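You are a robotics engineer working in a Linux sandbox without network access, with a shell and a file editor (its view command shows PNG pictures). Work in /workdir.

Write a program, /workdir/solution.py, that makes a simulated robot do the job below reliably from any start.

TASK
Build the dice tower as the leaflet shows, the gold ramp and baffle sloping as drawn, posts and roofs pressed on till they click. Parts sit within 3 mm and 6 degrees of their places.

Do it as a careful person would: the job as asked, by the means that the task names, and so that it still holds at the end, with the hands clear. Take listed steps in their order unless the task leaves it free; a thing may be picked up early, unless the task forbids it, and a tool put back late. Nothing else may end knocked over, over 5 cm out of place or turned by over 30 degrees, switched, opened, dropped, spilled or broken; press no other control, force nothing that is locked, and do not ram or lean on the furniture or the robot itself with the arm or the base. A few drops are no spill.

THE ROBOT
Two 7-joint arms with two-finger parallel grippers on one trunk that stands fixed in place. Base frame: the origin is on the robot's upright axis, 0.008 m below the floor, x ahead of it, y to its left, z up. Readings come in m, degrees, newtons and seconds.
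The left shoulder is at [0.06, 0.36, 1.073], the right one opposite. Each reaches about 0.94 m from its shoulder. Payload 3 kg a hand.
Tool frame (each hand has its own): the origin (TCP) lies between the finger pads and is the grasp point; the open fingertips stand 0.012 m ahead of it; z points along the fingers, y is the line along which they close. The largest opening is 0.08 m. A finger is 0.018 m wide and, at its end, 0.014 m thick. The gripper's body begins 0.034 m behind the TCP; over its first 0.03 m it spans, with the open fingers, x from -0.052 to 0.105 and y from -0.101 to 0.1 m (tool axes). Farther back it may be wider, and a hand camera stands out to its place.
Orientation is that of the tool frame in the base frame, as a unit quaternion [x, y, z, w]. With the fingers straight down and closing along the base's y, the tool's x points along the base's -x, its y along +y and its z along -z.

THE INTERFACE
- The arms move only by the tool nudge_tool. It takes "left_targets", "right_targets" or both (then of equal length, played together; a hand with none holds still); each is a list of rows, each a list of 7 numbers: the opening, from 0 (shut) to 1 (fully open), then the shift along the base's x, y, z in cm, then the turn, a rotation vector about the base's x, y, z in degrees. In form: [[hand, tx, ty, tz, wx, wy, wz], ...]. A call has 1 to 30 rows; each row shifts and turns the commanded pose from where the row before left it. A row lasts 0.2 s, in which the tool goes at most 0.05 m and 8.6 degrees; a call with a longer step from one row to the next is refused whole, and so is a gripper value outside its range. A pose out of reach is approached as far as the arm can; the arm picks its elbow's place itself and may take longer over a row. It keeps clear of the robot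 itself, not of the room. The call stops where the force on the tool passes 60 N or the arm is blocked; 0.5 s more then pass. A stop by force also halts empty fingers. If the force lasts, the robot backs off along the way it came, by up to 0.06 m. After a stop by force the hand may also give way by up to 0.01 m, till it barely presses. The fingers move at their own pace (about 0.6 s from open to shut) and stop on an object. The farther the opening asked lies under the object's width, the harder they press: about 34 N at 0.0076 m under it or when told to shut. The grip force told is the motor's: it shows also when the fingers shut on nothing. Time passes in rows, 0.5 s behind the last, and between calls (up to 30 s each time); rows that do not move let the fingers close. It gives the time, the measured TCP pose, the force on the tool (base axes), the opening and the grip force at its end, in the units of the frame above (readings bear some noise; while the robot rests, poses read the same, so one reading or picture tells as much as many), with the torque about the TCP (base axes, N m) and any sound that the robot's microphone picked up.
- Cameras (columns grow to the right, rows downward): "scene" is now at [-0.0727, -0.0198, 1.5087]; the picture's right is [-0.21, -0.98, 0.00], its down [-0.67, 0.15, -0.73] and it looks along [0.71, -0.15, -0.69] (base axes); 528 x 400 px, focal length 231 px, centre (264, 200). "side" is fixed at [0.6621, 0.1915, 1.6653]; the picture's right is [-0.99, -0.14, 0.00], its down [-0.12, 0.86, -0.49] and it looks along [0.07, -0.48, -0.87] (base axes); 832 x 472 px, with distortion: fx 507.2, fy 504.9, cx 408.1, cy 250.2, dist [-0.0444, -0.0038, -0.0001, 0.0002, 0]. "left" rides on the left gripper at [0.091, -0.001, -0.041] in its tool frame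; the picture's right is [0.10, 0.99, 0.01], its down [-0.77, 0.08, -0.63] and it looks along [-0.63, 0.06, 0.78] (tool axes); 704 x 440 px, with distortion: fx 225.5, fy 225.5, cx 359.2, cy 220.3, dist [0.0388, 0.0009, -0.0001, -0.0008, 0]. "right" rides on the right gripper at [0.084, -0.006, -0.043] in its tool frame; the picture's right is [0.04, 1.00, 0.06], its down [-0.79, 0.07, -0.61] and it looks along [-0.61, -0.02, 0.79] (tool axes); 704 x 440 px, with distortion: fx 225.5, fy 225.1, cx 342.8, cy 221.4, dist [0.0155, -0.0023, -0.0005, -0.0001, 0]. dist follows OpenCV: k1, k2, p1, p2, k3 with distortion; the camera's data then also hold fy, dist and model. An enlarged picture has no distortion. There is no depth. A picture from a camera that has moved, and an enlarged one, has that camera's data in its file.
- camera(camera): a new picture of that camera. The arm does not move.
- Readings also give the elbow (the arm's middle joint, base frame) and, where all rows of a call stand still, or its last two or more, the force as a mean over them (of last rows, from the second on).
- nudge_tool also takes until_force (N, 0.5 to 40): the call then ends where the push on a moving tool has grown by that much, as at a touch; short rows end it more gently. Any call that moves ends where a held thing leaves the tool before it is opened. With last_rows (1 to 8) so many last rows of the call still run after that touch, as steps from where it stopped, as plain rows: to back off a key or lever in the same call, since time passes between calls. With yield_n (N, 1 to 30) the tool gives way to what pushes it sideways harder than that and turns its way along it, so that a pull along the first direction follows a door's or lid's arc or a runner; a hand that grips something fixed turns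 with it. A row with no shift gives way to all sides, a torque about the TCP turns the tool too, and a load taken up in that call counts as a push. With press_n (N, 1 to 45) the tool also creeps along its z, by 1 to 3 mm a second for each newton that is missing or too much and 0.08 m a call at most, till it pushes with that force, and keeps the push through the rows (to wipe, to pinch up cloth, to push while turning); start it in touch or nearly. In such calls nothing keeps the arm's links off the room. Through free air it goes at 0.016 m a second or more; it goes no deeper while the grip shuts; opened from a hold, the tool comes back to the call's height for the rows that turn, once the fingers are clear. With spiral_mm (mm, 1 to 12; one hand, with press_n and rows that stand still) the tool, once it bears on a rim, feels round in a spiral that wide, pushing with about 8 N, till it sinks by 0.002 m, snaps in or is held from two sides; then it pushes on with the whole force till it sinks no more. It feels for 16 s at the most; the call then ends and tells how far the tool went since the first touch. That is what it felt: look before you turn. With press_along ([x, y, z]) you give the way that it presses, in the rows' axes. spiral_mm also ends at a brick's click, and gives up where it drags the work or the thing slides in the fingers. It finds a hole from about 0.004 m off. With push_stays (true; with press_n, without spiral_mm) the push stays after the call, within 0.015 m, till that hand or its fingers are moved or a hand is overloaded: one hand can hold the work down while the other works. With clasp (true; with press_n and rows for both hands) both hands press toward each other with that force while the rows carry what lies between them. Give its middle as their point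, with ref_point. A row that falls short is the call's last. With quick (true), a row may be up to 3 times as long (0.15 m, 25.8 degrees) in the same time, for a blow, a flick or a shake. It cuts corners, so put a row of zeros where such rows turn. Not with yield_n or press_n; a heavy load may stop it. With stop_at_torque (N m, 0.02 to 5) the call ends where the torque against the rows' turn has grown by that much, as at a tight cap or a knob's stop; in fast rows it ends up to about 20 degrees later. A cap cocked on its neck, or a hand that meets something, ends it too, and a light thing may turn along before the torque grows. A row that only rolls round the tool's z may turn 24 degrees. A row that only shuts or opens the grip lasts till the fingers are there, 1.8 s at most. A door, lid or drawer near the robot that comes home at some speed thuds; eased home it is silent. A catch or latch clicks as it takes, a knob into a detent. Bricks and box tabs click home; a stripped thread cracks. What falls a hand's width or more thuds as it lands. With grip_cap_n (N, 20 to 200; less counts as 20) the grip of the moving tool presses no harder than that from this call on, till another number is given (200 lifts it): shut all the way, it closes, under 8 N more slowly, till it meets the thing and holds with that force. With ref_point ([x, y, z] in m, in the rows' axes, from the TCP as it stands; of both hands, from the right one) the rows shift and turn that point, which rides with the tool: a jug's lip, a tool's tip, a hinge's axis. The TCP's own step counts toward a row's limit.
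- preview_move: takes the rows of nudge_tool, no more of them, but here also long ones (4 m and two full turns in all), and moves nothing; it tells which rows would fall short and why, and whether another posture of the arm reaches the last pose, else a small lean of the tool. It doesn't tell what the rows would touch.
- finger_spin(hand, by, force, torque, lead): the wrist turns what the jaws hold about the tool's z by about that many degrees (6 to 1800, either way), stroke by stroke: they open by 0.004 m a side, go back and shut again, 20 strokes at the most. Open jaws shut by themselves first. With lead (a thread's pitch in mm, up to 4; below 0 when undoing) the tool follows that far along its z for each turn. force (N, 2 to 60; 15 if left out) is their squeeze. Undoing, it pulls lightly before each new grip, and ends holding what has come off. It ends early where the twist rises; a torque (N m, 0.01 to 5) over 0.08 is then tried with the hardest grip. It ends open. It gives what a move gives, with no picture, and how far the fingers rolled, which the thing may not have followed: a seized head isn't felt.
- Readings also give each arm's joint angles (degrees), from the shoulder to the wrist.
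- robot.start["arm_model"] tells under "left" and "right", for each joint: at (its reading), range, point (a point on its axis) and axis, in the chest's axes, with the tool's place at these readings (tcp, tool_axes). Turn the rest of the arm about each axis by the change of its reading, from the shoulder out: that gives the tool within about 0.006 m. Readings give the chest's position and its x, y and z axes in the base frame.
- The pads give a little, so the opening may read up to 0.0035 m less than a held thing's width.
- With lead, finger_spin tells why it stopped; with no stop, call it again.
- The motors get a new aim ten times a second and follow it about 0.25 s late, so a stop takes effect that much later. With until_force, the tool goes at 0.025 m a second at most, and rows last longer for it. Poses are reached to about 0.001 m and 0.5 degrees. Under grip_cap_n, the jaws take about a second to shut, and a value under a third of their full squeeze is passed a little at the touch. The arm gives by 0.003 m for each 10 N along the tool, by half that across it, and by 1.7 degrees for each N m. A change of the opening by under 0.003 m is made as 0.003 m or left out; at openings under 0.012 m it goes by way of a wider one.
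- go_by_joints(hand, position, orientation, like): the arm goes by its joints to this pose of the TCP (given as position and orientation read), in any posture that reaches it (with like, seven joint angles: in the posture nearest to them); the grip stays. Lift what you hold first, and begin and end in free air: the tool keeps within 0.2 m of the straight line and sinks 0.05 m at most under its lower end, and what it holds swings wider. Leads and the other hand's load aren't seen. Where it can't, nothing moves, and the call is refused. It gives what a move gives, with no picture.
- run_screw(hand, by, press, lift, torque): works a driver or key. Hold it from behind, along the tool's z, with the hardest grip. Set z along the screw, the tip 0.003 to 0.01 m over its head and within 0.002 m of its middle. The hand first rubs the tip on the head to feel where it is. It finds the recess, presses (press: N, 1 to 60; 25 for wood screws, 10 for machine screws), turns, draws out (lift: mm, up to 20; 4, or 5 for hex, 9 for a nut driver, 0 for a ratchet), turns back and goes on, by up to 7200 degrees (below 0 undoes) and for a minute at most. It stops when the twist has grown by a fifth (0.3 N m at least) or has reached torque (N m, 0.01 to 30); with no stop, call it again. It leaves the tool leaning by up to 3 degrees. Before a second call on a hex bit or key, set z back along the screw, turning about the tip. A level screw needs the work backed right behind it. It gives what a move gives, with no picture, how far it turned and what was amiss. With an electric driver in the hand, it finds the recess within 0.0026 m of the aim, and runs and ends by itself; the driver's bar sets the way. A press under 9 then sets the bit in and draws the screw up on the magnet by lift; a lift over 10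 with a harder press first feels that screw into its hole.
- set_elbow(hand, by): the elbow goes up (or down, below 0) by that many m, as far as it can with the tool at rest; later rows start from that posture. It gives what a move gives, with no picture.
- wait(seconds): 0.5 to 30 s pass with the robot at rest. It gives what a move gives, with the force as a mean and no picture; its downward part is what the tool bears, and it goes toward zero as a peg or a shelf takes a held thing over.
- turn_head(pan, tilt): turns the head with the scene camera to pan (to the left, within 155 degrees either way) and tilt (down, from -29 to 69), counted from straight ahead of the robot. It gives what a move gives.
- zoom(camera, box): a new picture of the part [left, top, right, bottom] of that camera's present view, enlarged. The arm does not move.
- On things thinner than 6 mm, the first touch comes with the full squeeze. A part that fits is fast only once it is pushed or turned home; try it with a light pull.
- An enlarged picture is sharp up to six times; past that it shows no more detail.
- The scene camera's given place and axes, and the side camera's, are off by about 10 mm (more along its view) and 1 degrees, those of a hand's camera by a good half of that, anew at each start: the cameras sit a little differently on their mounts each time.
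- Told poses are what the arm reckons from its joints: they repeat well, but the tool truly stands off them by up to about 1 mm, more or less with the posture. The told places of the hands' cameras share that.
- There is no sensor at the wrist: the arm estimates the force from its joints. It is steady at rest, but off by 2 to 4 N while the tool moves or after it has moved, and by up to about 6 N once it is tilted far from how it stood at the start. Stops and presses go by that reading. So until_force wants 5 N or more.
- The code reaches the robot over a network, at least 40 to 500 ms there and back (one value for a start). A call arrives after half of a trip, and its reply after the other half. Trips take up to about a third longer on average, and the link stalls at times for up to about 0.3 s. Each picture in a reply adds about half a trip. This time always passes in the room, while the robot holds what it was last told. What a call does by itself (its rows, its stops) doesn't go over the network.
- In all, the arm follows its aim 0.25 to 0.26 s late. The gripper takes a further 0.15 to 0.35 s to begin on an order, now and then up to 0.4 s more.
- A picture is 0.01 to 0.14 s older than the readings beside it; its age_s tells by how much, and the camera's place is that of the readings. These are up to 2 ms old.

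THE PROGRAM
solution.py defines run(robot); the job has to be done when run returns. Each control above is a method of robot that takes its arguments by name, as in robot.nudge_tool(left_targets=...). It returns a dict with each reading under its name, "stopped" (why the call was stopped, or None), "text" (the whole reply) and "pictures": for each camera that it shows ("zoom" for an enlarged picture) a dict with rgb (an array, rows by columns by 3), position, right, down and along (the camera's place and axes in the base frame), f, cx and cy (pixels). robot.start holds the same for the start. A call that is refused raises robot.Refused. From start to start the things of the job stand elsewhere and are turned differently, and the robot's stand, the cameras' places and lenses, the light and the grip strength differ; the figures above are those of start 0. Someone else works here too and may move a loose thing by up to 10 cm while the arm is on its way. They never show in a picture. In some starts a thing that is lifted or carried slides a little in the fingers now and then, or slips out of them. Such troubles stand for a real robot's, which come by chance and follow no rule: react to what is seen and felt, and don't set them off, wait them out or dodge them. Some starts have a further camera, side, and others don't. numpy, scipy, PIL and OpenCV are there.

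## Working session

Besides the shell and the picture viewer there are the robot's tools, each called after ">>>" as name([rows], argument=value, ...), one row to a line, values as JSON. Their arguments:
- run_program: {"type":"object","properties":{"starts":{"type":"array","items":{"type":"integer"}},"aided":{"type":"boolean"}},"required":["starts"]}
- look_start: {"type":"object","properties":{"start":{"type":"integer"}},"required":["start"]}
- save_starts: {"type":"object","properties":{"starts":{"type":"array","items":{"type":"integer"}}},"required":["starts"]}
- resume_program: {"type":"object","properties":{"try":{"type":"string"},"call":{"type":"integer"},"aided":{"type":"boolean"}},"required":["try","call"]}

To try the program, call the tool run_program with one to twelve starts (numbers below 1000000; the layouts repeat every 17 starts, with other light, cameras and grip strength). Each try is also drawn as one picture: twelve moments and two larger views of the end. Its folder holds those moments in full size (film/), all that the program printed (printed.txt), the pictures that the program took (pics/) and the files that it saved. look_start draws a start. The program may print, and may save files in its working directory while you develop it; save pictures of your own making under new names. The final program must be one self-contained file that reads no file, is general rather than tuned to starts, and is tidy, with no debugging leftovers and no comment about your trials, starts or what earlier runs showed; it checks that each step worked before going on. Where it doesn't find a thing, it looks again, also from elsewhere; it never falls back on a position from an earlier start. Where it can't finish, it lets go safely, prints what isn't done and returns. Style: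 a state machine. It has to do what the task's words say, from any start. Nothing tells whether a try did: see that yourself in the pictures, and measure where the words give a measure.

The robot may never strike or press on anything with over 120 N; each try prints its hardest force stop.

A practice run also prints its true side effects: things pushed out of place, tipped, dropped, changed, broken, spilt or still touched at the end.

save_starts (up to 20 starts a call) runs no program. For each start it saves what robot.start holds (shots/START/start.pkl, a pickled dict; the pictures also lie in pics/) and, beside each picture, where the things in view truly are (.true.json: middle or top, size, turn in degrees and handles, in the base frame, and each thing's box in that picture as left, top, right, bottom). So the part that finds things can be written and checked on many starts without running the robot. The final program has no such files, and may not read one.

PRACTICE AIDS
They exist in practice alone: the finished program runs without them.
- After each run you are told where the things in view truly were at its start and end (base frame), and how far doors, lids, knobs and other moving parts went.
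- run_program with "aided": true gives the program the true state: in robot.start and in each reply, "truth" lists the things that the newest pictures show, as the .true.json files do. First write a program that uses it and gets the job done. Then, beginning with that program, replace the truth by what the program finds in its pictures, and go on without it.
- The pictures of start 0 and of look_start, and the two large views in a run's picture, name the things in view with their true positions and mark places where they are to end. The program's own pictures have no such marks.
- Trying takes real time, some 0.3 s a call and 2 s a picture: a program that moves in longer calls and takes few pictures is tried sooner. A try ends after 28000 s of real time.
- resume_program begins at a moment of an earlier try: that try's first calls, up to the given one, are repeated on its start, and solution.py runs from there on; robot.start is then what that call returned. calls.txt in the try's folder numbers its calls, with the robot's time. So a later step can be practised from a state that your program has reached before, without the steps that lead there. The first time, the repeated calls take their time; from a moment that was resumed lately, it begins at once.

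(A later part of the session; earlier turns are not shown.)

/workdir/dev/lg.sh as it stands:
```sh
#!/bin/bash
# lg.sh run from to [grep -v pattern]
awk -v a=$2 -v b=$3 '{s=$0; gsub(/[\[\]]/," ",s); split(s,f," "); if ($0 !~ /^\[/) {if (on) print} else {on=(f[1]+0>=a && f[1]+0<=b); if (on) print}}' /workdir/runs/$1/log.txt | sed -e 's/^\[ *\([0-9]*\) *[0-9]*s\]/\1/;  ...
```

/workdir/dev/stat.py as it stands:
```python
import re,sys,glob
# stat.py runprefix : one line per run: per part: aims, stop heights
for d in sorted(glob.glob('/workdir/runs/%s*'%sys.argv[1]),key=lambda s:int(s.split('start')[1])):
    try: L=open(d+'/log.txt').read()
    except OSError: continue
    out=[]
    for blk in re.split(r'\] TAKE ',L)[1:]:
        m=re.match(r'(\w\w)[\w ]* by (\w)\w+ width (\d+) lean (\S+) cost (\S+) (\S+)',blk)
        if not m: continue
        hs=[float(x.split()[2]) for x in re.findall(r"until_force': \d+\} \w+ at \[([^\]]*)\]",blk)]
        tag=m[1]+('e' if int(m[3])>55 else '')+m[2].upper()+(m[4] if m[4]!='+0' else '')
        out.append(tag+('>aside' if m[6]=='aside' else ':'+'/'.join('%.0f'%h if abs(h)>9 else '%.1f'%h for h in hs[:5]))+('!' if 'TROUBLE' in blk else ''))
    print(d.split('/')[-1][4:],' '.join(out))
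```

>>> run_program(starts=[20,22,23,24,25,27,28,29,30,31,32,43], aided=true)

```text
start 20: the program ran to its end; ended at 1617 s after 653 calls; force stops 0; side effects: none; picture: runs/021_start20/film.png
truly, at the start (base frame, m): tower courtyard middle [0.828, -0.185, 0.749], turned -131.0 degrees; dice ramp middle [0.783, 0.135, 0.75], turned -86.0 degrees; gate wall middle [0.814, 0.046, 0.762], turned -91.0 degrees; window wall middle [0.855, 0.045, 0.762], turned -91.0 degrees; plain wall middle [0.773, 0.047, 0.762], turned -91.0 degrees; window wall middle [0.762, -0.423, 0.762], turned -91.0 degrees; plain wall middle [0.721, -0.422, 0.762], turned -91.0 degrees; window wall middle [0.803, -0.424, 0.762], turned -91.0 degrees; plain wall middle [0.732, 0.048, 0.762], turned -91.0 degrees; window wall middle [0.844, -0.425, 0.762], turned -91.0 degrees; dice baffle middle [0.637, 0.152, 0.749], turned -101.0 degrees; battlement crown middle [0.731, -0.574, 0.743], turned -107.0 degrees; grooved post middle [0.73, -0.052, 0.798], turned -91.0 degrees; grooved post middle [0.771, -0.053, 0.798], turned -91.0 degrees; grooved post middle [0.812, -0.054, 0.798], turned -91.0 degrees; grooved post middle [0.853, -0.055, 0.798], turned -91.0 degrees
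truly, at the end (base frame, m): tower courtyard middle [0.626, -0.07, 0.749], turned 178.0 degrees; dice ramp middle [0.625, -0.112, 0.761], turned 178.0 degrees; gate wall middle [0.626, -0.077, 0.773], turned 178.0 degrees; window wall middle [0.626, -0.077, 0.823], turned 178.0 degrees; plain wall middle [0.623, -0.148, 0.773], turned -2.0 degrees; window wall middle [0.589, -0.11, 0.823], turned -92.0 degrees; plain wall middle [0.66, -0.114, 0.773], turned -92.0 degrees; window wall middle [0.623, -0.147, 0.823], turned 178.0 degrees; plain wall middle [0.589, -0.111, 0.773], turned -92.0 degrees; window wall middle [0.66, -0.113, 0.823], turned -92.0 degrees; dice baffle middle [0.624, -0.112, 0.81], turned 178.0 degrees; battlement crown middle [0.625, -0.112, 0.856], turned -2.0 degrees; grooved post middle [0.59, -0.075, 0.8], turned -2.0 degrees; grooved post middle [0.588, -0.146, 0.8], turned -2.0 degrees; grooved post middle [0.661, -0.078, 0.8], turned -2.0 degrees; grooved post middle [0.658, -0.149, 0.8], turned -2.0 degrees
108 ramp is not where it was
parts 19 calls 653 secs 2554

start 22: the program ran to its end; ended at 1119 s after 573 calls; force stops 0; side effects: none; picture: runs/021_start22/film.png
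truly, at the start (base frame, m): tower courtyard middle [0.741, -0.26, 0.764], turned -90.0 degrees; dice ramp middle [0.885, 0.114, 0.765], turned -77.0 degrees; gate wall middle [0.79, -0.5, 0.777], turned -98.0 degrees; window wall middle [0.814, -0.029, 0.777], turned 82.0 degrees; plain wall middle [0.707, -0.488, 0.777], turned 82.0 degrees; window wall middle [0.856, -0.034, 0.777], turned -98.0 degrees; plain wall middle [0.665, -0.482, 0.777], turned 82.0 degrees; window wall middle [0.749, -0.494, 0.777], turned -98.0 degrees; plain wall middle [0.772, -0.023, 0.777], turned 82.0 degrees; window wall middle [0.73, -0.017, 0.777], turned -98.0 degrees; dice baffle middle [0.782, 0.118, 0.764], turned -103.0 degrees; battlement crown middle [0.642, -0.658, 0.759], turned -137.0 degrees; grooved post middle [0.717, -0.116, 0.815], turned -98.0 degrees; grooved post middle [0.758, -0.122, 0.815], turned -98.0 degrees; grooved post middle [0.8, -0.128, 0.815], turned -98.0 degrees; grooved post middle [0.842, -0.133, 0.815], turned -98.0 degrees
truly, at the end (base frame, m): tower courtyard middle [0.604, -0.179, 0.764], turned -8.0 degrees; dice ramp middle [0.61, -0.137, 0.776], turned -8.0 degrees; gate wall middle [0.605, -0.173, 0.789], turned 171.0 degrees; window wall middle [0.646, -0.142, 0.841], turned 81.0 degrees; plain wall middle [0.616, -0.101, 0.789], turned -9.0 degrees; window wall middle [0.615, -0.101, 0.841], turned -8.0 degrees; plain wall middle [0.647, -0.142, 0.789], turned 82.0 degrees; window wall middle [0.605, -0.173, 0.841], turned 171.0 degrees; plain wall middle [0.574, -0.131, 0.789], turned 81.0 degrees; window wall middle [0.574, -0.131, 0.841], turned -99.0 degrees; dice baffle middle [0.611, -0.136, 0.827], turned -8.0 degrees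; battlement crown middle [0.61, -0.137, 0.875], turned -98.0 degrees; grooved post middle [0.652, -0.106, 0.817], turned -99.0 degrees; grooved post middle [0.641, -0.178, 0.817], turned -8.0 degrees; grooved post middle [0.579, -0.095, 0.817], turned -8.0 degrees; grooved post middle [0.569, -0.167, 0.817], turned -9.0 degrees
parts 19 calls 573 secs 1829

start 23: the program ran to its end; ended at 791 s after 334 calls; force stops 0; side effects: none; picture: runs/021_start23/film.png
truly, at the start (base frame, m): tower courtyard middle [0.728, -0.226, 0.761], turned -96.0 degrees; dice ramp middle [0.844, 0.102, 0.762], turned -86.0 degrees; gate wall middle [0.816, 0.019, 0.775], turned -96.0 degrees; window wall middle [0.73, 0.028, 0.775], turned -96.0 degrees; plain wall middle [0.771, -0.449, 0.775], turned 84.0 degrees; window wall middle [0.728, -0.444, 0.775], turned -96.0 degrees; plain wall middle [0.684, -0.44, 0.775], turned -96.0 degrees; window wall middle [0.86, 0.015, 0.775], turned 84.0 degrees; plain wall middle [0.814, -0.453, 0.775], turned 84.0 degrees; window wall middle [0.773, 0.023, 0.775], turned 84.0 degrees; dice baffle middle [0.73, 0.2, 0.761], turned -107.0 degrees; battlement crown middle [0.799, -0.568, 0.756], turned -115.0 degrees; grooved post middle [0.72, -0.072, 0.814], turned -96.0 degrees; grooved post middle [0.763, -0.076, 0.814], turned -96.0 degrees; grooved post middle [0.807, -0.08, 0.814], turned -96.0 degrees; grooved post middle [0.85, -0.085, 0.814], turned -96.0 degrees
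truly, at the end (base frame, m): tower courtyard middle [0.617, -0.056, 0.761], turned 174.0 degrees; dice ramp middle [0.613, -0.101, 0.774], turned 174.0 degrees; gate wall middle [0.785, -0.059, 0.761], turned 86.0 degrees; window wall middle [0.73, 0.028, 0.775], turned -96.0 degrees; plain wall middle [0.771, -0.449, 0.775], turned 84.0 degrees; window wall middle [0.728, -0.444, 0.775], turned -96.0 degrees; plain wall middle [0.684, -0.44, 0.775], turned -96.0 degrees; window wall middle [0.86, 0.015, 0.775], turned 84.0 degrees; plain wall middle [0.814, -0.453, 0.775], turned 84.0 degrees; window wall middle [0.773, 0.023, 0.775], turned 84.0 degrees; dice baffle middle [0.73, 0.2, 0.761], turned -107.0 degrees; battlement crown middle [0.799, -0.568, 0.756], turned -115.0 degrees; grooved post middle [0.579, -0.059, 0.816], turned -6.0 degrees; grooved post middle [0.571, -0.134, 0.816], turned -6.0 degrees; grooved post middle [0.654, -0.067, 0.816], turned -6.0 degrees; grooved post middle [0.646, -0.142, 0.816], turned -6.0 degrees
244 fingers do not hold the gate wall
294 hands find no way to fit the gate wall
313 hands find no way to fit the gate wall
332 hands find no way to fit the gate wall
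The tower is not finished: the hands find no way to fit the gate wall. Not fitted: gate wall, plain wall, plain wall, plain wall, baffle, window wall, window wall, window wall, window wall, crown, roof, roof, roof, roof.
parts 5 calls 334 secs 1254

start 24: the program ran to its end; ended at 1060 s after 560 calls; force stops 0; side effects: none; picture: runs/021_start24/film.png
truly, at the start (base frame, m): tower courtyard middle [0.67, -0.286, 0.754], turned -117.0 degrees; dice ramp middle [0.848, -0.03, 0.755], turned -107.0 degrees; gate wall middle [0.709, -0.077, 0.768], turned -102.0 degrees; window wall middle [0.61, -0.536, 0.768], turned -102.0 degrees; plain wall middle [0.789, -0.094, 0.768], turned -102.0 degrees; window wall middle [0.69, -0.554, 0.768], turned 78.0 degrees; plain wall middle [0.65, -0.545, 0.768], turned -102.0 degrees; window wall middle [0.749, -0.086, 0.768], turned 78.0 degrees; plain wall middle [0.829, -0.103, 0.768], turned -102.0 degrees; window wall middle [0.73, -0.562, 0.768], turned -102.0 degrees; dice baffle middle [0.641, 0.036, 0.754], turned -108.0 degrees; battlement crown middle [0.744, -0.659, 0.749], turned -74.0 degrees; grooved post middle [0.688, -0.175, 0.804], turned -102.0 degrees; grooved post middle [0.728, -0.183, 0.804], turned -102.0 degrees; grooved post middle [0.768, -0.192, 0.804], turned -102.0 degrees; grooved post middle [0.808, -0.201, 0.804], turned -102.0 degrees
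truly, at the end (base frame, m): tower courtyard middle [0.67, -0.286, 0.754], turned -117.0 degrees; dice ramp middle [0.707, -0.305, 0.767], turned -117.0 degrees; gate wall middle [0.676, -0.289, 0.779], turned -117.0 degrees; window wall middle [0.691, -0.337, 0.829], turned 153.0 degrees; plain wall middle [0.723, -0.274, 0.779], turned 153.0 degrees; window wall middle [0.739, -0.322, 0.829], turned 63.0 degrees; plain wall middle [0.691, -0.337, 0.779], turned 153.0 degrees; window wall middle [0.676, -0.289, 0.829], turned 63.0 degrees; plain wall middle [0.739, -0.321, 0.779], turned -117.0 degrees; window wall middle [0.723, -0.274, 0.829], turned 153.0 degrees; dice baffle middle [0.707, -0.305, 0.816], turned -118.0 degrees; battlement crown middle [0.708, -0.305, 0.862], turned -117.0 degrees; grooved post middle [0.722, -0.353, 0.806], turned -117.0 degrees; grooved post middle [0.692, -0.258, 0.806], turned -27.0 degrees; grooved post middle [0.755, -0.29, 0.806], turned -27.0 degrees; grooved post middle [0.659, -0.321, 0.806], turned -117.0 degrees
parts 19 calls 560 secs 1841

start 25: the program ran to its end; ended at 1115 s after 584 calls; force stops 0; side effects: none; picture: runs/021_start25/film.png
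truly, at the start (base frame, m): tower courtyard middle [0.738, -0.174, 0.746], turned -99.0 degrees; dice ramp middle [0.892, 0.229, 0.747], turned -44.0 degrees; gate wall middle [0.809, -0.424, 0.759], turned -93.0 degrees; window wall middle [0.793, 0.048, 0.759], turned 87.0 degrees; plain wall middle [0.75, 0.05, 0.759], turned -93.0 degrees; window wall middle [0.835, 0.046, 0.759], turned -93.0 degrees; plain wall middle [0.681, -0.417, 0.759], turned 87.0 degrees; window wall middle [0.766, -0.421, 0.759], turned -93.0 degrees; plain wall middle [0.708, 0.053, 0.759], turned 87.0 degrees; window wall middle [0.724, -0.419, 0.759], turned 87.0 degrees; dice baffle middle [0.692, 0.185, 0.746], turned -51.0 degrees; battlement crown middle [0.853, -0.527, 0.74], turned -72.0 degrees; grooved post middle [0.702, -0.047, 0.797], turned -93.0 degrees; grooved post middle [0.745, -0.05, 0.797], turned -93.0 degrees; grooved post middle [0.787, -0.052, 0.797], turned -93.0 degrees; grooved post middle [0.829, -0.054, 0.797], turned -93.0 degrees
truly, at the end (base frame, m): tower courtyard middle [0.595, -0.076, 0.746], turned 179.0 degrees; dice ramp middle [0.594, -0.119, 0.758], turned 179.0 degrees; gate wall middle [0.595, -0.083, 0.771], turned 179.0 degrees; window wall middle [0.631, -0.12, 0.823], turned 89.0 degrees; plain wall middle [0.63, -0.121, 0.771], turned -91.0 degrees; window wall middle [0.595, -0.083, 0.823], turned 179.0 degrees; plain wall middle [0.593, -0.156, 0.771], turned -1.0 degrees; window wall middle [0.593, -0.157, 0.823], turned 179.0 degrees; plain wall middle [0.558, -0.119, 0.771], turned 89.0 degrees; window wall middle [0.558, -0.119, 0.823], turned 89.0 degrees; dice baffle middle [0.595, -0.119, 0.809], turned 179.0 degrees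; battlement crown middle [0.594, -0.119, 0.857], turned -91.0 degrees; grooved post middle [0.631, -0.084, 0.799], turned -1.0 degrees; grooved post middle [0.557, -0.156, 0.799], turned -1.0 degrees; grooved post middle [0.558, -0.082, 0.799], turned -1.0 degrees; grooved post middle [0.63, -0.157, 0.799], turned -1.0 degrees
parts 19 calls 584 secs 1955

start 27: the program ran to its end; ended at 1394 s after 639 calls; force stops 0; side effects: none; picture: runs/021_start27/film.png
truly, at the start (base frame, m): tower courtyard middle [0.729, -0.05, 0.752], turned -83.0 degrees; dice ramp middle [0.943, 0.299, 0.753], turned -127.0 degrees; gate wall middle [0.748, 0.16, 0.765], turned -84.0 degrees; window wall middle [0.789, 0.164, 0.765], turned -84.0 degrees; plain wall middle [0.707, 0.156, 0.765], turned -84.0 degrees; window wall middle [0.794, -0.308, 0.765], turned -84.0 degrees; plain wall middle [0.83, 0.168, 0.765], turned -84.0 degrees; window wall middle [0.835, -0.304, 0.765], turned -84.0 degrees; plain wall middle [0.753, -0.312, 0.765], turned -84.0 degrees; window wall middle [0.876, -0.3, 0.765], turned -84.0 degrees; dice baffle middle [0.644, 0.322, 0.752], turned -51.0 degrees; battlement crown middle [0.823, -0.439, 0.747], turned -105.0 degrees; grooved post middle [0.717, 0.056, 0.802], turned -84.0 degrees; grooved post middle [0.758, 0.06, 0.802], turned -84.0 degrees; grooved post middle [0.799, 0.064, 0.802], turned -84.0 degrees; grooved post middle [0.84, 0.068, 0.802], turned -84.0 degrees
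truly, at the end (base frame, m): tower courtyard middle [0.609, 0.048, 0.752], turned -173.0 degrees; dice ramp middle [0.615, 0.007, 0.764], turned -173.0 degrees; gate wall middle [0.61, 0.042, 0.776], turned 7.0 degrees; window wall middle [0.65, 0.011, 0.827], turned -83.0 degrees; plain wall middle [0.579, 0.002, 0.776], turned -83.0 degrees; window wall middle [0.579, 0.002, 0.827], turned -83.0 degrees; plain wall middle [0.65, 0.011, 0.776], turned -83.0 degrees; window wall middle [0.619, -0.028, 0.827], turned -173.0 degrees; plain wall middle [0.618, -0.028, 0.776], turned -173.0 degrees; window wall middle [0.61, 0.042, 0.827], turned 7.0 degrees; dice baffle middle [0.614, 0.007, 0.813], turned -173.0 degrees; battlement crown middle [0.615, 0.007, 0.86], turned -83.0 degrees; grooved post middle [0.654, -0.024, 0.804], turned -173.0 degrees; grooved post middle [0.645, 0.046, 0.804], turned -173.0 degrees; grooved post middle [0.575, 0.038, 0.804], turned -173.0 degrees; grooved post middle [0.583, -0.033, 0.804], turned -173.0 degrees
parts 19 calls 639 secs 2266

start 28: the program ran to its end; ended at 1198 s after 613 calls; force stops 0; side effects: none; picture: runs/021_start28/film.png
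truly, at the start (base frame, m): tower courtyard middle [0.754, -0.109, 0.76], turned -65.0 degrees; dice ramp middle [0.874, -0.229, 0.761], turned -114.0 degrees; gate wall middle [0.851, -0.365, 0.773], turned -89.0 degrees; window wall middle [0.726, -0.368, 0.773], turned -89.0 degrees; plain wall middle [0.757, 0.103, 0.773], turned -89.0 degrees; window wall middle [0.768, -0.367, 0.773], turned -89.0 degrees; plain wall middle [0.799, 0.104, 0.773], turned -89.0 degrees; window wall middle [0.84, 0.105, 0.773], turned -89.0 degrees; plain wall middle [0.715, 0.102, 0.773], turned -89.0 degrees; window wall middle [0.809, -0.366, 0.773], turned -89.0 degrees; dice baffle middle [0.652, 0.246, 0.76], turned -65.0 degrees; battlement crown middle [0.809, -0.53, 0.755], turned -115.0 degrees; grooved post middle [0.718, 0.002, 0.811], turned -89.0 degrees; grooved post middle [0.759, 0.003, 0.811], turned -89.0 degrees; grooved post middle [0.801, 0.004, 0.811], turned -89.0 degrees; grooved post middle [0.843, 0.005, 0.811], turned -89.0 degrees
truly, at the end (base frame, m): tower courtyard middle [0.613, 0.029, 0.76], turned 2.0 degrees; dice ramp middle [0.612, 0.071, 0.772], turned 2.0 degrees; gate wall middle [0.613, 0.035, 0.785], turned -178.0 degrees; window wall middle [0.613, 0.035, 0.836], turned -178.0 degrees; plain wall middle [0.61, 0.107, 0.785], turned 2.0 degrees; window wall middle [0.648, 0.072, 0.836], turned -88.0 degrees; plain wall middle [0.576, 0.07, 0.785], turned -88.0 degrees; window wall middle [0.611, 0.107, 0.836], turned -178.0 degrees; plain wall middle [0.647, 0.072, 0.785], turned 92.0 degrees; window wall middle [0.576, 0.07, 0.836], turned -88.0 degrees; dice baffle middle [0.611, 0.072, 0.823], turned 2.0 degrees; battlement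 crown middle [0.612, 0.071, 0.869], turned -88.0 degrees; grooved post middle [0.575, 0.106, 0.813], turned 2.0 degrees; grooved post middle [0.577, 0.034, 0.813], turned -178.0 degrees; grooved post middle [0.649, 0.036, 0.813], turned -178.0 degrees; grooved post middle [0.647, 0.108, 0.813], turned -178.0 degrees
parts 19 calls 613 secs 1869

start 29: the program ran to its end; ended at 1191 s after 604 calls; force stops 0; side effects: none; picture: runs/021_start29/film.png
truly, at the start (base frame, m): tower courtyard middle [0.827, -0.161, 0.749], turned -83.0 degrees; dice ramp middle [0.912, 0.165, 0.75], turned -76.0 degrees; gate wall middle [0.791, -0.403, 0.762], turned -91.0 degrees; window wall middle [0.708, -0.401, 0.762], turned -91.0 degrees; plain wall middle [0.833, -0.404, 0.762], turned 89.0 degrees; window wall middle [0.75, -0.402, 0.762], turned -91.0 degrees; plain wall middle [0.761, 0.068, 0.762], turned -91.0 degrees; window wall middle [0.844, 0.066, 0.762], turned -91.0 degrees; plain wall middle [0.72, 0.069, 0.762], turned -91.0 degrees; window wall middle [0.803, 0.067, 0.762], turned 89.0 degrees; dice baffle middle [0.72, 0.21, 0.749], turned -129.0 degrees; battlement crown middle [0.63, -0.522, 0.744], turned -96.0 degrees; grooved post middle [0.717, -0.031, 0.799], turned -91.0 degrees; grooved post middle [0.759, -0.032, 0.799], turned -91.0 degrees; grooved post middle [0.8, -0.033, 0.799], turned -91.0 degrees; grooved post middle [0.842, -0.034, 0.799], turned -91.0 degrees
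truly, at the end (base frame, m): tower courtyard middle [0.612, -0.057, 0.749], turned -179.0 degrees; dice ramp middle [0.613, -0.1, 0.761], turned -179.0 degrees; gate wall middle [0.612, -0.064, 0.773], turned -179.0 degrees; window wall middle [0.577, -0.1, 0.824], turned -89.0 degrees; plain wall middle [0.613, -0.135, 0.773], turned 1.0 degrees; window wall middle [0.613, -0.136, 0.824], turned -179.0 degrees; plain wall middle [0.649, -0.099, 0.773], turned -89.0 degrees; window wall middle [0.612, -0.063, 0.824], turned -179.0 degrees; plain wall middle [0.577, -0.1, 0.773], turned -89.0 degrees; window wall middle [0.649, -0.099, 0.824], turned 91.0 degrees; dice baffle middle [0.613, -0.1, 0.811], turned -179.0 degrees; battlement crown middle [0.612, -0.1, 0.858], turned 1.0 degrees; grooved post middle [0.577, -0.136, 0.801], turned 1.0 degrees; grooved post middle [0.576, -0.064, 0.801], turned 1.0 degrees; grooved post middle [0.648, -0.063, 0.801], turned 1.0 degrees; grooved post middle [0.649, -0.135, 0.801], turned 1.0 degrees
parts 19 calls 604 secs 2139

start 30: the program ran to its end; ended at 9570 s after 2703 calls; force stops 0; side effects: none; picture: runs/021_start30/film.png
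truly, at the start (base frame, m): tower courtyard middle [0.684, -0.159, 0.76], turned -95.0 degrees; dice ramp middle [0.84, 0.163, 0.761], turned -73.0 degrees; gate wall middle [0.816, -0.425, 0.773], turned 88.0 degrees; window wall middle [0.692, -0.421, 0.773], turned -92.0 degrees; plain wall middle [0.79, 0.046, 0.773], turned -92.0 degrees; window wall middle [0.749, 0.047, 0.773], turned -92.0 degrees; plain wall middle [0.734, -0.423, 0.773], turned -92.0 degrees; window wall middle [0.775, -0.424, 0.773], turned -92.0 degrees; plain wall middle [0.832, 0.044, 0.773], turned -92.0 degrees; window wall middle [0.708, 0.048, 0.773], turned 88.0 degrees; dice baffle middle [0.607, 0.11, 0.76], turned -117.0 degrees; battlement crown middle [0.637, -0.606, 0.755], turned -111.0 degrees; grooved post middle [0.705, -0.052, 0.81], turned -92.0 degrees; grooved post middle [0.746, -0.053, 0.81], turned -92.0 degrees; grooved post middle [0.787, -0.054, 0.81], turned -92.0 degrees; grooved post middle [0.828, -0.056, 0.81], turned -92.0 degrees
truly, at the end (base frame, m): tower courtyard middle [0.596, -0.088, 0.76], turned 175.0 degrees; dice ramp middle [0.593, -0.13, 0.772], turned 176.0 degrees; gate wall middle [0.596, -0.094, 0.785], turned -5.0 degrees; window wall middle [0.585, -0.386, 0.748], turned -60.0 degrees; plain wall middle [0.557, -0.127, 0.785], turned -95.0 degrees; window wall middle [0.749, 0.047, 0.773], turned -92.0 degrees; plain wall middle [0.59, -0.165, 0.785], turned 176.0 degrees; window wall middle [0.775, -0.424, 0.773], turned -92.0 degrees; plain wall middle [0.628, -0.133, 0.785], turned -94.0 degrees; window wall middle [0.557, -0.127, 0.835], turned 85.0 degrees; dice baffle middle [0.593, -0.129, 0.822], turned 176.0 degrees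; battlement crown middle [0.637, -0.606, 0.755], turned -111.0 degrees; grooved post middle [0.625, -0.168, 0.812], turned -5.0 degrees; grooved post middle [0.555, -0.162, 0.812], turned -5.0 degrees; grooved post middle [0.56, -0.092, 0.812], turned -5.0 degrees; grooved post middle [0.631, -0.097, 0.812], turned -5.0 degrees
97 ramp is not where it was
450 fingers do not hold the window wall
584 fingers touch something on the way down to the window wall
661 fingers touch something on the way down to the window wall
737 fingers touch something on the way down to the window wall
812 fingers touch something on the way down to the window wall
888 fingers touch something on the way down to the window wall
963 fingers touch something on the way down to the window wall
1038 fingers touch something on the way down to the window wall
1113 fingers touch something on the way down to the window wall
1188 fingers touch something on the way down to the window wall
1264 fingers touch something on the way down to the window wall
1339 fingers touch something on the way down to the window wall
1416 fingers touch something on the way down to the window wall
1492 fingers touch something on the way down to the window wall
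1567 fingers touch something on the way down to the window wall
1642 fingers touch something on the way down to the window wall
1718 fingers touch something on the way down to the window wall
1793 fingers touch something on the way down to the window wall
1868 fingers touch something on the way down to the window wall
1943 fingers touch something on the way down to the window wall
2018 fingers touch something on the way down to the window wall
2093 fingers touch something on the way down to the window wall
2168 fingers touch something on the way down to the window wall
2243 fingers touch something on the way down to the window wall
2320 fingers touch something on the way down to the window wall
2396 fingers touch something on the way down to the window wall
2471 fingers touch something on the way down to the window wall
2547 fingers touch something on the way down to the window wall
2623 fingers touch something on the way down to the window wall
2698 fingers touch something on the way down to the window wall
The tower is not finished: the fingers touch something on the way down to the window wall. Not fitted: window wall, window wall, window wall, crown, roof, roof, roof, roof.
parts 11 calls 2703 secs 10454

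start 31: the program ran to its end; ended at 1273 s after 568 calls; force stops 1, the hardest at 61 N; side effects: none; picture: runs/021_start31/film.png
truly, at the start (base frame, m): tower courtyard middle [0.784, -0.204, 0.751], turned -78.0 degrees; dice ramp middle [0.784, 0.087, 0.752], turned -53.0 degrees; gate wall middle [0.847, -0.004, 0.764], turned 84.0 degrees; window wall middle [0.671, -0.458, 0.764], turned -96.0 degrees; plain wall middle [0.797, -0.472, 0.764], turned 84.0 degrees; window wall middle [0.713, -0.463, 0.764], turned -96.0 degrees; plain wall middle [0.755, -0.467, 0.764], turned 84.0 degrees; window wall middle [0.805, 0.0, 0.764], turned 84.0 degrees; plain wall middle [0.721, 0.009, 0.764], turned 84.0 degrees; window wall middle [0.763, 0.005, 0.764], turned 84.0 degrees; dice baffle middle [0.647, 0.121, 0.751], turned -87.0 degrees; battlement crown middle [0.704, -0.59, 0.746], turned -116.0 degrees; grooved post middle [0.71, -0.09, 0.802], turned -96.0 degrees; grooved post middle [0.752, -0.095, 0.802], turned -96.0 degrees; grooved post middle [0.794, -0.099, 0.802], turned -96.0 degrees; grooved post middle [0.836, -0.104, 0.802], turned -96.0 degrees
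truly, at the end (base frame, m): tower courtyard middle [0.604, -0.116, 0.751], turned 168.0 degrees; dice ramp middle [0.595, -0.158, 0.763], turned 168.0 degrees; gate wall middle [0.602, -0.123, 0.776], turned -12.0 degrees; window wall middle [0.587, -0.194, 0.828], turned 168.0 degrees; plain wall middle [0.631, -0.166, 0.776], turned 78.0 degrees; window wall middle [0.631, -0.166, 0.828], turned -102.0 degrees; plain wall middle [0.587, -0.194, 0.776], turned -12.0 degrees; window wall middle [0.603, -0.123, 0.828], turned -12.0 degrees; plain wall middle [0.56, -0.151, 0.776], turned 78.0 degrees; window wall middle [0.56, -0.151, 0.828], turned 78.0 degrees; dice baffle middle [0.595, -0.158, 0.814], turned 168.0 degrees; battlement crown middle [0.595, -0.158, 0.862], turned -102.0 degrees; grooved post middle [0.552, -0.186, 0.804], turned -102.0 degrees; grooved post middle [0.638, -0.13, 0.804], turned -12.0 degrees; grooved post middle [0.567, -0.115, 0.804], turned -12.0 degrees; grooved post middle [0.623, -0.201, 0.804], turned -12.0 degrees
parts 19 calls 568 secs 2055

start 32: the program ran to its end; ended at 1081 s after 626 calls; force stops 0; side effects: none; picture: runs/021_start32/film.png
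truly, at the start (base frame, m): tower courtyard middle [0.824, -0.146, 0.764], turned -125.0 degrees; dice ramp middle [0.888, 0.175, 0.765], turned -70.0 degrees; gate wall middle [0.865, 0.08, 0.778], turned -91.0 degrees; window wall middle [0.727, -0.388, 0.778], turned -91.0 degrees; plain wall middle [0.779, 0.082, 0.778], turned -91.0 degrees; window wall middle [0.77, -0.388, 0.778], turned -91.0 degrees; plain wall middle [0.822, 0.081, 0.778], turned -91.0 degrees; window wall middle [0.736, 0.082, 0.778], turned 89.0 degrees; plain wall middle [0.813, -0.389, 0.778], turned 89.0 degrees; window wall middle [0.856, -0.39, 0.778], turned -91.0 degrees; dice baffle middle [0.695, 0.194, 0.764], turned -77.0 degrees; battlement crown middle [0.696, -0.53, 0.758], turned -91.0 degrees; grooved post middle [0.734, -0.018, 0.816], turned -91.0 degrees; grooved post middle [0.777, -0.018, 0.816], turned -91.0 degrees; grooved post middle [0.82, -0.019, 0.816], turned -91.0 degrees; grooved post middle [0.863, -0.02, 0.816], turned -91.0 degrees
truly, at the end (base frame, m): tower courtyard middle [0.641, -0.001, 0.764], turned 175.0 degrees; dice ramp middle [0.637, -0.045, 0.777], turned 175.0 degrees; gate wall middle [0.641, -0.008, 0.789], turned -5.0 degrees; window wall middle [0.674, -0.048, 0.842], turned -95.0 degrees; plain wall middle [0.634, -0.082, 0.789], turned -5.0 degrees; window wall middle [0.6, -0.041, 0.842], turned -95.0 degrees; plain wall middle [0.6, -0.042, 0.789], turned -95.0 degrees; window wall middle [0.641, -0.008, 0.842], turned 174.0 degrees; plain wall middle [0.674, -0.048, 0.789], turned 85.0 degrees; window wall middle [0.634, -0.082, 0.842], turned 174.0 degrees; dice baffle middle [0.637, -0.045, 0.828], turned 175.0 degrees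; battlement crown middle [0.637, -0.045, 0.877], turned -6.0 degrees; grooved post middle [0.677, -0.011, 0.818], turned -5.0 degrees; grooved post middle [0.603, -0.004, 0.818], turned -5.0 degrees; grooved post middle [0.596, -0.078, 0.818], turned 175.0 degrees; grooved post middle [0.67, -0.085, 0.818], turned -5.0 degrees
parts 19 calls 626 secs 1773

start 43: the program ran to its end; ended at 1053 s after 578 calls; force stops 0; side effects: none; picture: runs/021_start43/film.png
truly, at the start (base frame, m): tower courtyard middle [0.789, -0.15, 0.751], turned -62.0 degrees; dice ramp middle [0.833, 0.278, 0.752], turned -81.0 degrees; gate wall middle [0.756, -0.371, 0.765], turned -89.0 degrees; window wall middle [0.712, -0.371, 0.765], turned -89.0 degrees; plain wall middle [0.752, 0.099, 0.765], turned -89.0 degrees; window wall middle [0.708, 0.099, 0.765], turned -89.0 degrees; plain wall middle [0.796, 0.1, 0.765], turned -89.0 degrees; window wall middle [0.8, -0.37, 0.765], turned -89.0 degrees; plain wall middle [0.84, 0.1, 0.765], turned -89.0 degrees; window wall middle [0.844, -0.37, 0.765], turned -89.0 degrees; dice baffle middle [0.686, 0.217, 0.751], turned -116.0 degrees; battlement crown middle [0.813, -0.528, 0.745], turned -39.0 degrees; grooved post middle [0.709, -0.001, 0.804], turned -89.0 degrees; grooved post middle [0.753, -0.001, 0.804], turned -89.0 degrees; grooved post middle [0.797, 0.0, 0.804], turned -89.0 degrees; grooved post middle [0.841, 0.0, 0.804], turned -89.0 degrees
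truly, at the end (base frame, m): tower courtyard middle [0.611, -0.001, 0.751], turned 177.0 degrees; dice ramp middle [0.609, -0.046, 0.764], turned 178.0 degrees; gate wall middle [0.611, -0.008, 0.777], turned 177.0 degrees; window wall middle [0.571, -0.044, 0.831], turned -93.0 degrees; plain wall middle [0.571, -0.044, 0.777], turned -93.0 degrees; window wall middle [0.611, -0.008, 0.831], turned -3.0 degrees; plain wall middle [0.647, -0.048, 0.777], turned -93.0 degrees; window wall middle [0.607, -0.084, 0.831], turned 177.0 degrees; plain wall middle [0.607, -0.084, 0.777], turned -2.0 degrees; window wall middle [0.647, -0.047, 0.831], turned -93.0 degrees; dice baffle middle [0.609, -0.046, 0.817], turned 177.0 degrees; battlement crown middle [0.608, -0.046, 0.866], turned -3.0 degrees; grooved post middle [0.573, -0.006, 0.806], turned -3.0 degrees; grooved post middle [0.649, -0.01, 0.806], turned -3.0 degrees; grooved post middle [0.569, -0.082, 0.806], turned 177.0 degrees; grooved post middle [0.645, -0.086, 0.806], turned -3.0 degrees
parts 19 calls 578 secs 1753
```

```bash
cd /workdir; python3 dev/stat.py 021 | cut -c1-420; echo; dev/lg.sh 021_start30 440 665 'sight|likeliest'; echo; dev/lg.sh 021_start23 236 300 ; grep -n "force" runs/021_start31/log.txt | grep -v until_force | grep -iv "changed" | head
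```

```text
start20 roR>aside raL:! raL+8:-0.9 poR:1.4/0.3 poR+5:0.8/-0.3 poR+10:0.8/-0.2 poR+20:1.4/0.2 gaeL+15:84 plL:24 plR:23 plL:23 baL-10:51/43/0.1 wiR:-0.2 wiR:0.3 wiR:0.7 wieL+25:33 crR:0.0 roR:1.7/1.8/0.9 roR:2.5/2.5/2.6/1.1 roR:1.9/1.9/1.9/1.8/0.1 roR:1.9/1.9/0.8
start22 raL-16:-0.1 poR:1.6/1.6/0.2 poR:1.7/1.6/0.2 poR+5:1.7/1.4/0.3 poR+10:1.6/1.6/0.2 gaR:24 plR:24 plR:99/92/24 plR+10:99/92/28 baL+5:52/45/3.1 wiR:47/40/0.1 wiR:-0.3 wiR+20:-0.8 wieR+25:33 crR:-0.0 roR:0.3 roR:0.6 roR:0.4 roR:0.6
start23 roR>aside raL+8:-0.2 poR:2.1/2.1/0.7 poR:1.9/1.9/1.0 poR+10:1.6/1.4/0.4 poR+15:1.4/1.4/1.4/-0.1 gaeL+15:!
start24 raR+8:-0.5 poR:2.2/1.0 poR:2.1/0.9 poR:1.3 poR:1.7/0.3 gaR:22 plR:22 plR:21 plR+10:39 baR-5:6.9 wiR:0.2 wiR:41/33/-0.4 wiR:-0.0 wiR:-0.4 crR:-0.3 roR:0.1 roR:0.2 roR:0.2 roR+12:-0.3
start25 raL+8:-0.8 poR:1.6/0.5 poR:1.9/0.8 poR+5:1.6/0.3 poR+15:1.3/1.2/0.2 gaR:25 plL:25 plR:26 plL:25 baL-5:3.1 wiR:0.2 wiR:0.2 wiL+10:0.0 wieL+20:34 crR:-0.1 roR:0.8 roR:0.2 roR:0.1 roR+12:0.8
start27 raL+16>aside raL:-0.6 poL:1.1/1.1/-0.2 poL:1.5/1.5/1.4/0.3 poL+10:1.3/1.2/1.3/-0.1 poL+15:1.2/1.2/0.1 gaL:22 plL:24 plR:22 plL:89/82/20 baL-10:-0.4 wiR:45/38/0.1 wiL:-0.6 wiR:0.4 wieR+15:33 crR:0.2 roR:1.5/0.4 roR:1.9/0.6 roR:1.8/0.8 roR+12:1.1/-0.2
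start28 roR>aside raR+16:-0.7 poR:1.6/0.1 poL+5:0.8/-0.2 poL+15:1.5/0.3 poL+25:1.5/0.3 gaR:25 pleL:84 pleL:83 plL:24 baL+5:2.3 wiR:-0.5 wiR:0.9 wiR:0.2 wieL+15:34 crR:-0.8 roR:1.3/0.2 roR:1.1/0.1 roL:1.6/1.6/0.1 roR:0.7/-0.5
start29 raL+16:-0.7 poR:1.5/1.3/1.3/0.2 poR+5:1.3/1.3/-0.2 poR+10:1.1/1.1/0.0 poR+20:1.4/1.4/1.4/0.3 gaR:22 plL:22 plL:22 plR:24 baL-5:0.1 wiR:0.4 wiR:1.4 wiL+10:2.5 wieL+20:34 crR:-0.4 roR:1.4/1.4/1.4/0.1 roR:1.6/1.6/1.6/0.4 roR:1.6/1.6/1.5/0.2 roR-24:1.9/1.8/1.8/0.3
start30 raL+16:! raL-32:-0.0 poR:1.5/1.5/1.3/0.2 poR:2.1/2.1/1.8/0.5 poR+5:0.6/0.9/1.0/-0.6 poR+15:1.3/1.3/0.0 gaR:97/90/23 plR:23 plL:23 pleL-20:85 baL-5:0.1 wiL:49/42/3.2 wiR:! wieR-90>aside wieR+45:! wieR+45:! wieR+45:! wieR+45:! wieR+45:! wieR+45:! wieR+45:! wieR+45:! wieR+45:! wieR+45:! wieR+45:! wieR+45:! wieR+45:! wieR+45:! wieR+45:! wieR+45:! wieR+45:! wieR+45:! wieR+45:! wieR+45:! wieR+45:! wieR+45:! wieR+45
start31 raL:0.1 poR:1.1/1.1/-0.2 poR:1.9/1.8/0.7 poR+5:1.6/0.2 poR+15:21 gaeR-30:86 plR:24 plR:25 plL:24 baL-5:1.0 wiR:-0.6 wiR:-0.2 wiR+10:48/40/0.4 wieL+15:33 crR:-0.2 roR:-0.1 roR:1.6/0.5 roR:0.1 roR+12:1.5/0.2
start32 roR>aside raL-32>aside raL:-0.7 poR:1.5/0.3 poR+5:1.9/0.7 poR-15:1.6/0.3 poR+30:1.5/0.4 gaeL-20:87 plR:25 plL:26 pleL+10:85 baL-5:-0.1 wiL:48/41/-0.2 wiR:0.3 wiR:-0.2 wiR:47/41/0.6 crR:0.2 roR:0.4 roR:2.1/2.1/2.1/2.0/1.8 roR:-0.0 roR+12:0.1
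start43 raL+8:-0.7 poR:1.9/1.8/0.6 poR+5:1.6/1.8/1.7/0.3 poR-15:2.0/2.0/0.5 poR+25:1.6/1.6/1.4/0.1 gaR:28 plL:26 plL:26 pleL-15:87 baL-5:1.4 wiL:0.1 wiR:49/41/0.3 wiR:0.6 wiR:49/42/0.4 crR:-0.8 roR:1.7/0.3 roR:0.3 roR:1.8/0.6 roR-24:0.7/-0.5

448 grasped width 3.0/3.8 [-0.19 0. 0.65 -0. 0.33 0.] [0.6 0. -0.6]
450 ! stopped in row 6 (right hand): the held thing left the tool; the commanded pose is now the measured one
450 carry_over TROUBLE the fingers do not hold the window wall shares [0.79 0.79 0.46]
450 TROUBLE the fingers do not hold the window wall
450 RECOVER 
481 SEEK window wall [692. -421. 921.] [662.1 -386.8 747.3] yaw 127.5 tilt 90.0 T [-0.9 0.3 -0.7] yaw -12.5 tilt 90/90.0
492 CHOOSE_SITE 
492 TAKE window wall by right width 62 lean -90 cost 59.1 aside [605.5 -374. 747.3] yaw -150.0 tilt 90.0
498 ! row 5
500 grasped width 60.4/62.0 [0.08 -0. 1.72 -0. -0.12 -0.] [2.6 0. -0.5]
501 SET_DOWN 
503 in hand [0.14 0.01 1.26 0.03 -0.14 -0.] [0.66, 0.81, 0.74] w 60.4 T [1.1 0.1 -0.3] yaw -17.2 tilt 90/89.7
507 ! row 10
510 RECOVER 
540 SEEK window wall [585. -386. 747.] False T [0.2 0.2 -0.7] yaw 0.0 tilt 90/90.0
566 SEEK window wall [755. -386. 747.] [604.3 -374.5 747.3] yaw 168.6 tilt 90.0 T [-1. -0.3 -0.7] yaw -41.4 tilt 90/90.0
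577 CHOOSE_SITE 
577 TAKE window wall by right width 62 lean +45 cost 14.9 [-36. 0. 51.]
584 ! row 5
584 grasp TROUBLE the fingers touch something on the way down to the window wall shares [0.74 0.51 0.49]
584 TROUBLE the fingers touch something on the way down to the window wall
584 RECOVER 
615 SEEK window wall [584. -386. 747.] False T [-1.4 -0. -0.5] yaw -41.4 tilt 90/90.0
641 SEEK window wall [754. -386. 747.] [604.3 -374.6 747.3] yaw -122.6 tilt 90.0 T [-1. -0.3 -0.7] yaw 27.4 tilt 90/90.0
652 CHOOSE_SITE 
652 TAKE window wall by right width 62 lean +45 cost 14.9 [-36. 0. 51.]
661 ! row 4
661 grasp TROUBLE the fingers touch something on the way down to the window wall shares [0.68 0.45 0.39]
661 TROUBLE the fingers touch something on the way down to the window wall
661 RECOVER 

242 grasped width 64.7/65.6 [-0.32 0. -0.24 0. -0.05 0.] [2.3 -0.9 -2.2]
244 ! heard: thud | stopped in row 7 (left hand): the held thing left the tool; the commanded pose is now the measured one
244 carry_over TROUBLE the fingers do not hold the gate wall shares [0.78 0.5 0.45]
244 TROUBLE the fingers do not hold the gate wall
244 RECOVER 
253 sight courtyard [1.15 2.39 -0.1 0.41] 0.78 [0.78] T [1.3 -0.4 0.7] yaw 0.0 tilt 0/0.0
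254 sight courtyard [-0.04 -0.19 -0.1 0.02] 0.86 [0.86] T [1.1 -0.3 0.6] yaw 0.0 tilt 0/0.0
266 likeliest [(1.0, [609.0, -72.0, 784.0], 2)]
266 likeliest [(0.76, [785.0, -59.0, 762.0], 80)]
279 likeliest [(0.61, [785.0, -59.0, 762.0], 80)]
279 SEEK gate wall [816. 19. 769.] [761. -58.9 757.3] yaw -58.4 tilt 79.9 T [0.4 -0.3 0.6] yaw 35.6 tilt 80/79.9
283 sight crown [0.63 1.22 0.61 0.] 0.85 [0.85] T [0.2 0.3 -0.7] yaw 0.0 tilt 0/0.0
285 sight roof [-0.73 0.09 0.01 0.63] 0.86 [0.86] 
287 sight roof [-0.66 0.29 0.01 -0.16] 0.93 [0.93] 
289 sight roof [-0.68 0.57 -0.04 1.25] 0.85 [0.85] 
291 sight roof [0.16 -0.75 -0. 0.54] 0.94 [0.94] 
294 sight baffle [-0.39 -0.95 -0. 0.24] 0.89 [0.89] T [-0.2 0.2 -0.6] yaw 0.2 tilt 0/0.0
294 CHOOSE_SITE 
294 TROUBLE the hands find no way to fit the gate wall
294 RECOVER 
296 sight courtyard [0.23 0. -0.07 0.01] 0.78 [0.78] T [1. -0.5 0.5] yaw 0.1 tilt 0/0.0
297 sight courtyard [0.03 -0.18 0.01 0.01] 0.85 [0.86] T [0.9 -0.5 0.5] yaw 0.1 tilt 0/0.0
300 sight crown [-0.42 0.17 0.1 -0.02] 0.86 [0.86] T [-0.2 0. -0.6] yaw -0.0 tilt 0/0.0
112:[204 1118s]    ! stopped in row 3 (right hand): the force on the tool passed its limit at 61 N (the readings are from after the stop); the commanded pose is now the measured one
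```

```bash
cd /workdir && dev/lg.sh 021_start31 190 212; echo; dev/lg.sh 021_start30 510 585 'crown|roof|court'; cat dev/tr.py; grep -n "ramp" runs/021_start20/log.txt | cut -c1-170 | head -12;  grep -n "ramp" runs/021_start30/log.txt | cut -c1-170| head -12
```

```text
194 grasped width 17.2/17.3 [0.08 0. 0.26 0. -0.03 0.] [0.4 0.1 0.4]
197 in hand [5.98 -0.09 21.04 -0.07 0.27 0.] [0.58, 0.83, 0.83] w 15.8 T [0.4 0.4 0.4] yaw -0.0 tilt 0/0.2
198 sight courtyard [-0.26 0.21 -0.06 0.05] 0.9 [0.9] T [0.2 -0.2 0.8] yaw 0.1 tilt 0/0.0
201 aim: hand [0.66 0.27 0.14 0. 0.29 -0.] tower [-0.01 -0.12 0.27 0.01 -0.05 0.06] [0.8, 0.81, 0.89, 0.86] T [-0.1 0.4 21.8] yaw -0.0 tilt 0/0.3
202 SHORT [0.82 -0.51 9.94]
203 ! heard: snap
203 SHORT [-0.01 0.32 9.24]
204 ! stopped in row 3 (right hand): the force on the tool passed its limit at 61 N (the readings are from after the stop); the commanded pose is now the measured one
205 SHORT [3.16 -0.77 8.94]
206 SHORT [3.07 -0.52 8.84]
206 steered 5 [4.25 -0.84 8.85] [-0.22 -1.04 -0.22]
207 ! row 3
207 {'uf': 8} STOP at [0.6 4.9 20.94 0.89 -0.2 -0.36] F [-3.9 -0.7 5.7] w 15.8 CLICK
210 TAKE gate wall by right width 63 lean -30 cost 9.7 [-36. 0. 0.]
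212 sight gate wall [0.7 -0.26 -0.07 -0.06] 0.83 [0.85] T [-0.1 -0.3 0.2] yaw -0.2 tilt 0/0.0

510 RECOVER 
527 likeliest [(0.92, [578.0, -178.0, 827.0], 4)]
527 likeliest [(0.92, [580.0, -177.0, 818.0], 4)]
540 likeliest []
540 SEEK window wall [585. -386. 747.] False T [0.2 0.2 -0.7] yaw 0.0 tilt 90/90.0
553 likeliest [(0.77, [584.0, -386.0, 748.0], 90)]
553 likeliest [(0.79, [583.0, -387.0, 747.0], 90)]
566 likeliest [(0.69, [584.0, -386.0, 748.0], 90)]
566 SEEK window wall [755. -386. 747.] [604.3 -374.5 747.3] yaw 168.6 tilt 90.0 T [-1. -0.3 -0.7] yaw -41.4 tilt 90/90.0
577 CHOOSE_SITE 
577 TAKE window wall by right width 62 lean +45 cost 14.9 [-36. 0. 51.]
580 sight window wall [0. -0.21 -0.04 -0.] 0.76 [0.76] T [-1.1 -0.1 -0.7] yaw -41.4 tilt 90/90.0
582 sight window wall [-0.22 -0.27 0.27 -0.] 0.75 [0.74] T [-1.4 -0. -0.5] yaw -41.4 tilt 90/90.0
584 ! row 5
584 grasp TROUBLE the fingers touch something on the way down to the window wall shares [0.74 0.51 0.49]
584 TROUBLE the fingers touch something on the way down to the window wall
584 RECOVER 
import pickle,numpy as np,sys
np.set_printoptions(suppress=True,precision=1,linewidth=200)
T=pickle.load(open('/workdir/runs/%s/trace.pkl'%sys.argv[1],'rb'))
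for n in range(int(sys.argv[2]),int(sys.argv[3])+1):
    name,side,k,r=T[n]
    if side+'_position' not in r: continue
    rows=np.array(k.get(side+'_targets',[[0]*7]))
    print(' '.join(' '.join(map(str,(n,side[0],len(rows),rows[0,0].round(2),(rows[:,1:].sum(0)*[10,10,10,1,1,1]),'->',np.array(r[side+'_position'])*1000,r[side+'_contact_force'],round(r[side+'_width']*1000,1),r['clock'],r[side+'_joint angles'] if len(sys.argv)>4 else '',(r['stopped'] or '')[-20:]))).split()))
9:[ 37  329s]   recognise ramp view 37 [ 486. -273.  743.] share [0.63 0.49 0.43 0.35 0.34] fill,spill [0.7  0.87 0.83 0.9  0.98] [0.43 0.46 0.48 0.47 0.48] 
13:[ 38  400s]   recognise ramp view 38 [ 513. -697.  743.] share [0.42 0.31 0.27 0.27 0.25] fill,spill [0.18 0.78 0.65 0.88 0.82] [0.11 0.36 0.37 0.44 0.33] 
22:[ 45  556s]   recognise ramp view 45 [484. -90. 743.] share [0.42 0.39 0.34 0.31 0.19] fill,spill [0.86 0.64 0.97 0.96 0.85] [0.44 0.42 0.48 0.46 0.6 ] 
26:[ 46  611s]   recognise ramp view 46 [ 516. -523.  743.] share [0.34 0.31 0.23 0.23 0.18] fill,spill [0.78 0.61 0.73 0.53 0.61] [0.29 0.35 0.3  0.25 0.36] 
32:[ 52  703s]   recognise ramp view 52 [483.  93. 743.] share [0.43 0.41 0.35 0.33 0.32] fill,spill [0.03 0.03 0.94 0.86 0.95] [0.42 0.42 0.45 0.43 0.45] 
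35:[ 53  747s]   recognise ramp view 53 [ 516. -361.  743.] share [0.51 0.42 0.37 0.26 0.19] fill,spill [0.89 0.69 0.9  0.66 0.65] [0.33 0.29 0.29 0.33 0.38] 
38:[ 56  776s]   recognise ramp view 56 [789. 140. 743.] share [0.9  0.9  0.89 0.88 0.34] fill,spill [0.99 0.99 0.99 0.99 0.88] [0.   0.   0.   0.   0.18] FOUND [783.5 13
61:[103  955s] TAKE ramp by left width 47 lean +0 cost 2.0 [ 0.  0. -3.]
62:[106  962s]   sight ramp [-0.26 -1.76  0.52  0.31] 1.0 [1.] vs truth [ 0.3  0.1 -1.8] yaw 0.5 tilt 0/0.0
63:[108  966s]   UNSEEN ramp [-0.  0.  0. -0.] 0.05 [0.09] vs truth [-44.7 -58.9  -1.8] yaw -0.5 tilt 0/0.0
64:[108  966s]    grasp TROUBLE the ramp is not where it was shares [0.09 0.09 0.08]
65:[108  966s] TROUBLE the ramp is not where it was
9:[ 37  139s]   recognise ramp view 37 [ 485. -309.  755.] share [0.27 0.23 0.21 0.2  0.2 ] fill,spill [0.82 0.79 0.65 0.79 0.63] [0.65 0.61 0.52 0.54 0.48] 
15:[ 39  190s]   recognise ramp view 39 [ 495. -688.  755.] share [0.34 0.33 0.19 0.18 0.18] fill,spill [0.45 0.33 0.64 0.62 0.3 ] [0.17 0.27 0.29 0.24 0.19] 
18:[ 40  203s]   recognise ramp view 40 [ 502. -564.  755.] share [0.28 0.25 0.19 0.17 0.14] fill,spill [0.28 0.27 0.16 0.23 0.2 ] [0.2  0.21 0.15 0.16 0.16] 
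33:[ 54  364s]   recognise ramp view 54 [485. -94. 755.] share [0.22 0.2  0.2  0.2  0.19] fill,spill [0.77 0.76 0.76 0.6  0.75] [0.63 0.58 0.6  0.29 0.56] 
37:[ 55  422s]   recognise ramp view 55 [ 498. -512.  755.] share [0.47 0.35 0.34 0.34 0.17] fill,spill [0.28 0.54 0.47 0.4  0.35] [0.35 0.16 0.17 0.3  0.12] 
41:[ 59  546s]   recognise ramp view 59 [488. 105. 755.] share [0.33 0.28 0.18 0.18 0.17] fill,spill [0.86 0.73 0.63 0.55 0.5 ] [0.45 0.42 0.44 0.44 0.41] 
44:[ 60  603s]   recognise ramp view 60 [ 501. -355.  755.] share [0.53 0.43 0.38 0.38 0.37] fill,spill [0.44 0.55 0.78 0.49 0.57] [0.41 0.38 0.24 0.23 0.23] 
47:[ 63  640s]   recognise ramp view 63 [846. 169. 755.] share [0.91 0.9  0.9  0.46 0.34] fill,spill [0.99 0.99 0.99 0.94 0.99] [0.   0.   0.   0.02 0.21] FOUND [839.5 16
63:[ 92  816s] TAKE ramp by left width 47 lean +16 cost 1.8 [ 0.  0. -3.]
64:[ 95  823s]   sight ramp [ 2.   -1.44  0.65  0.3 ] 0.52 [0.75] vs truth [ 1.8  0.8 -0.2] yaw 0.3 tilt 0/0.0
65:[ 97  829s]   UNSEEN ramp [-0.  0.  0. -0.] 0.04 [0.16] vs truth [-41.2  36.8  -0.2] yaw 0.3 tilt 0/0.0
66:[ 97  829s]    grasp TROUBLE the ramp is not where it was shares [0.16 0.16 0.15]
```

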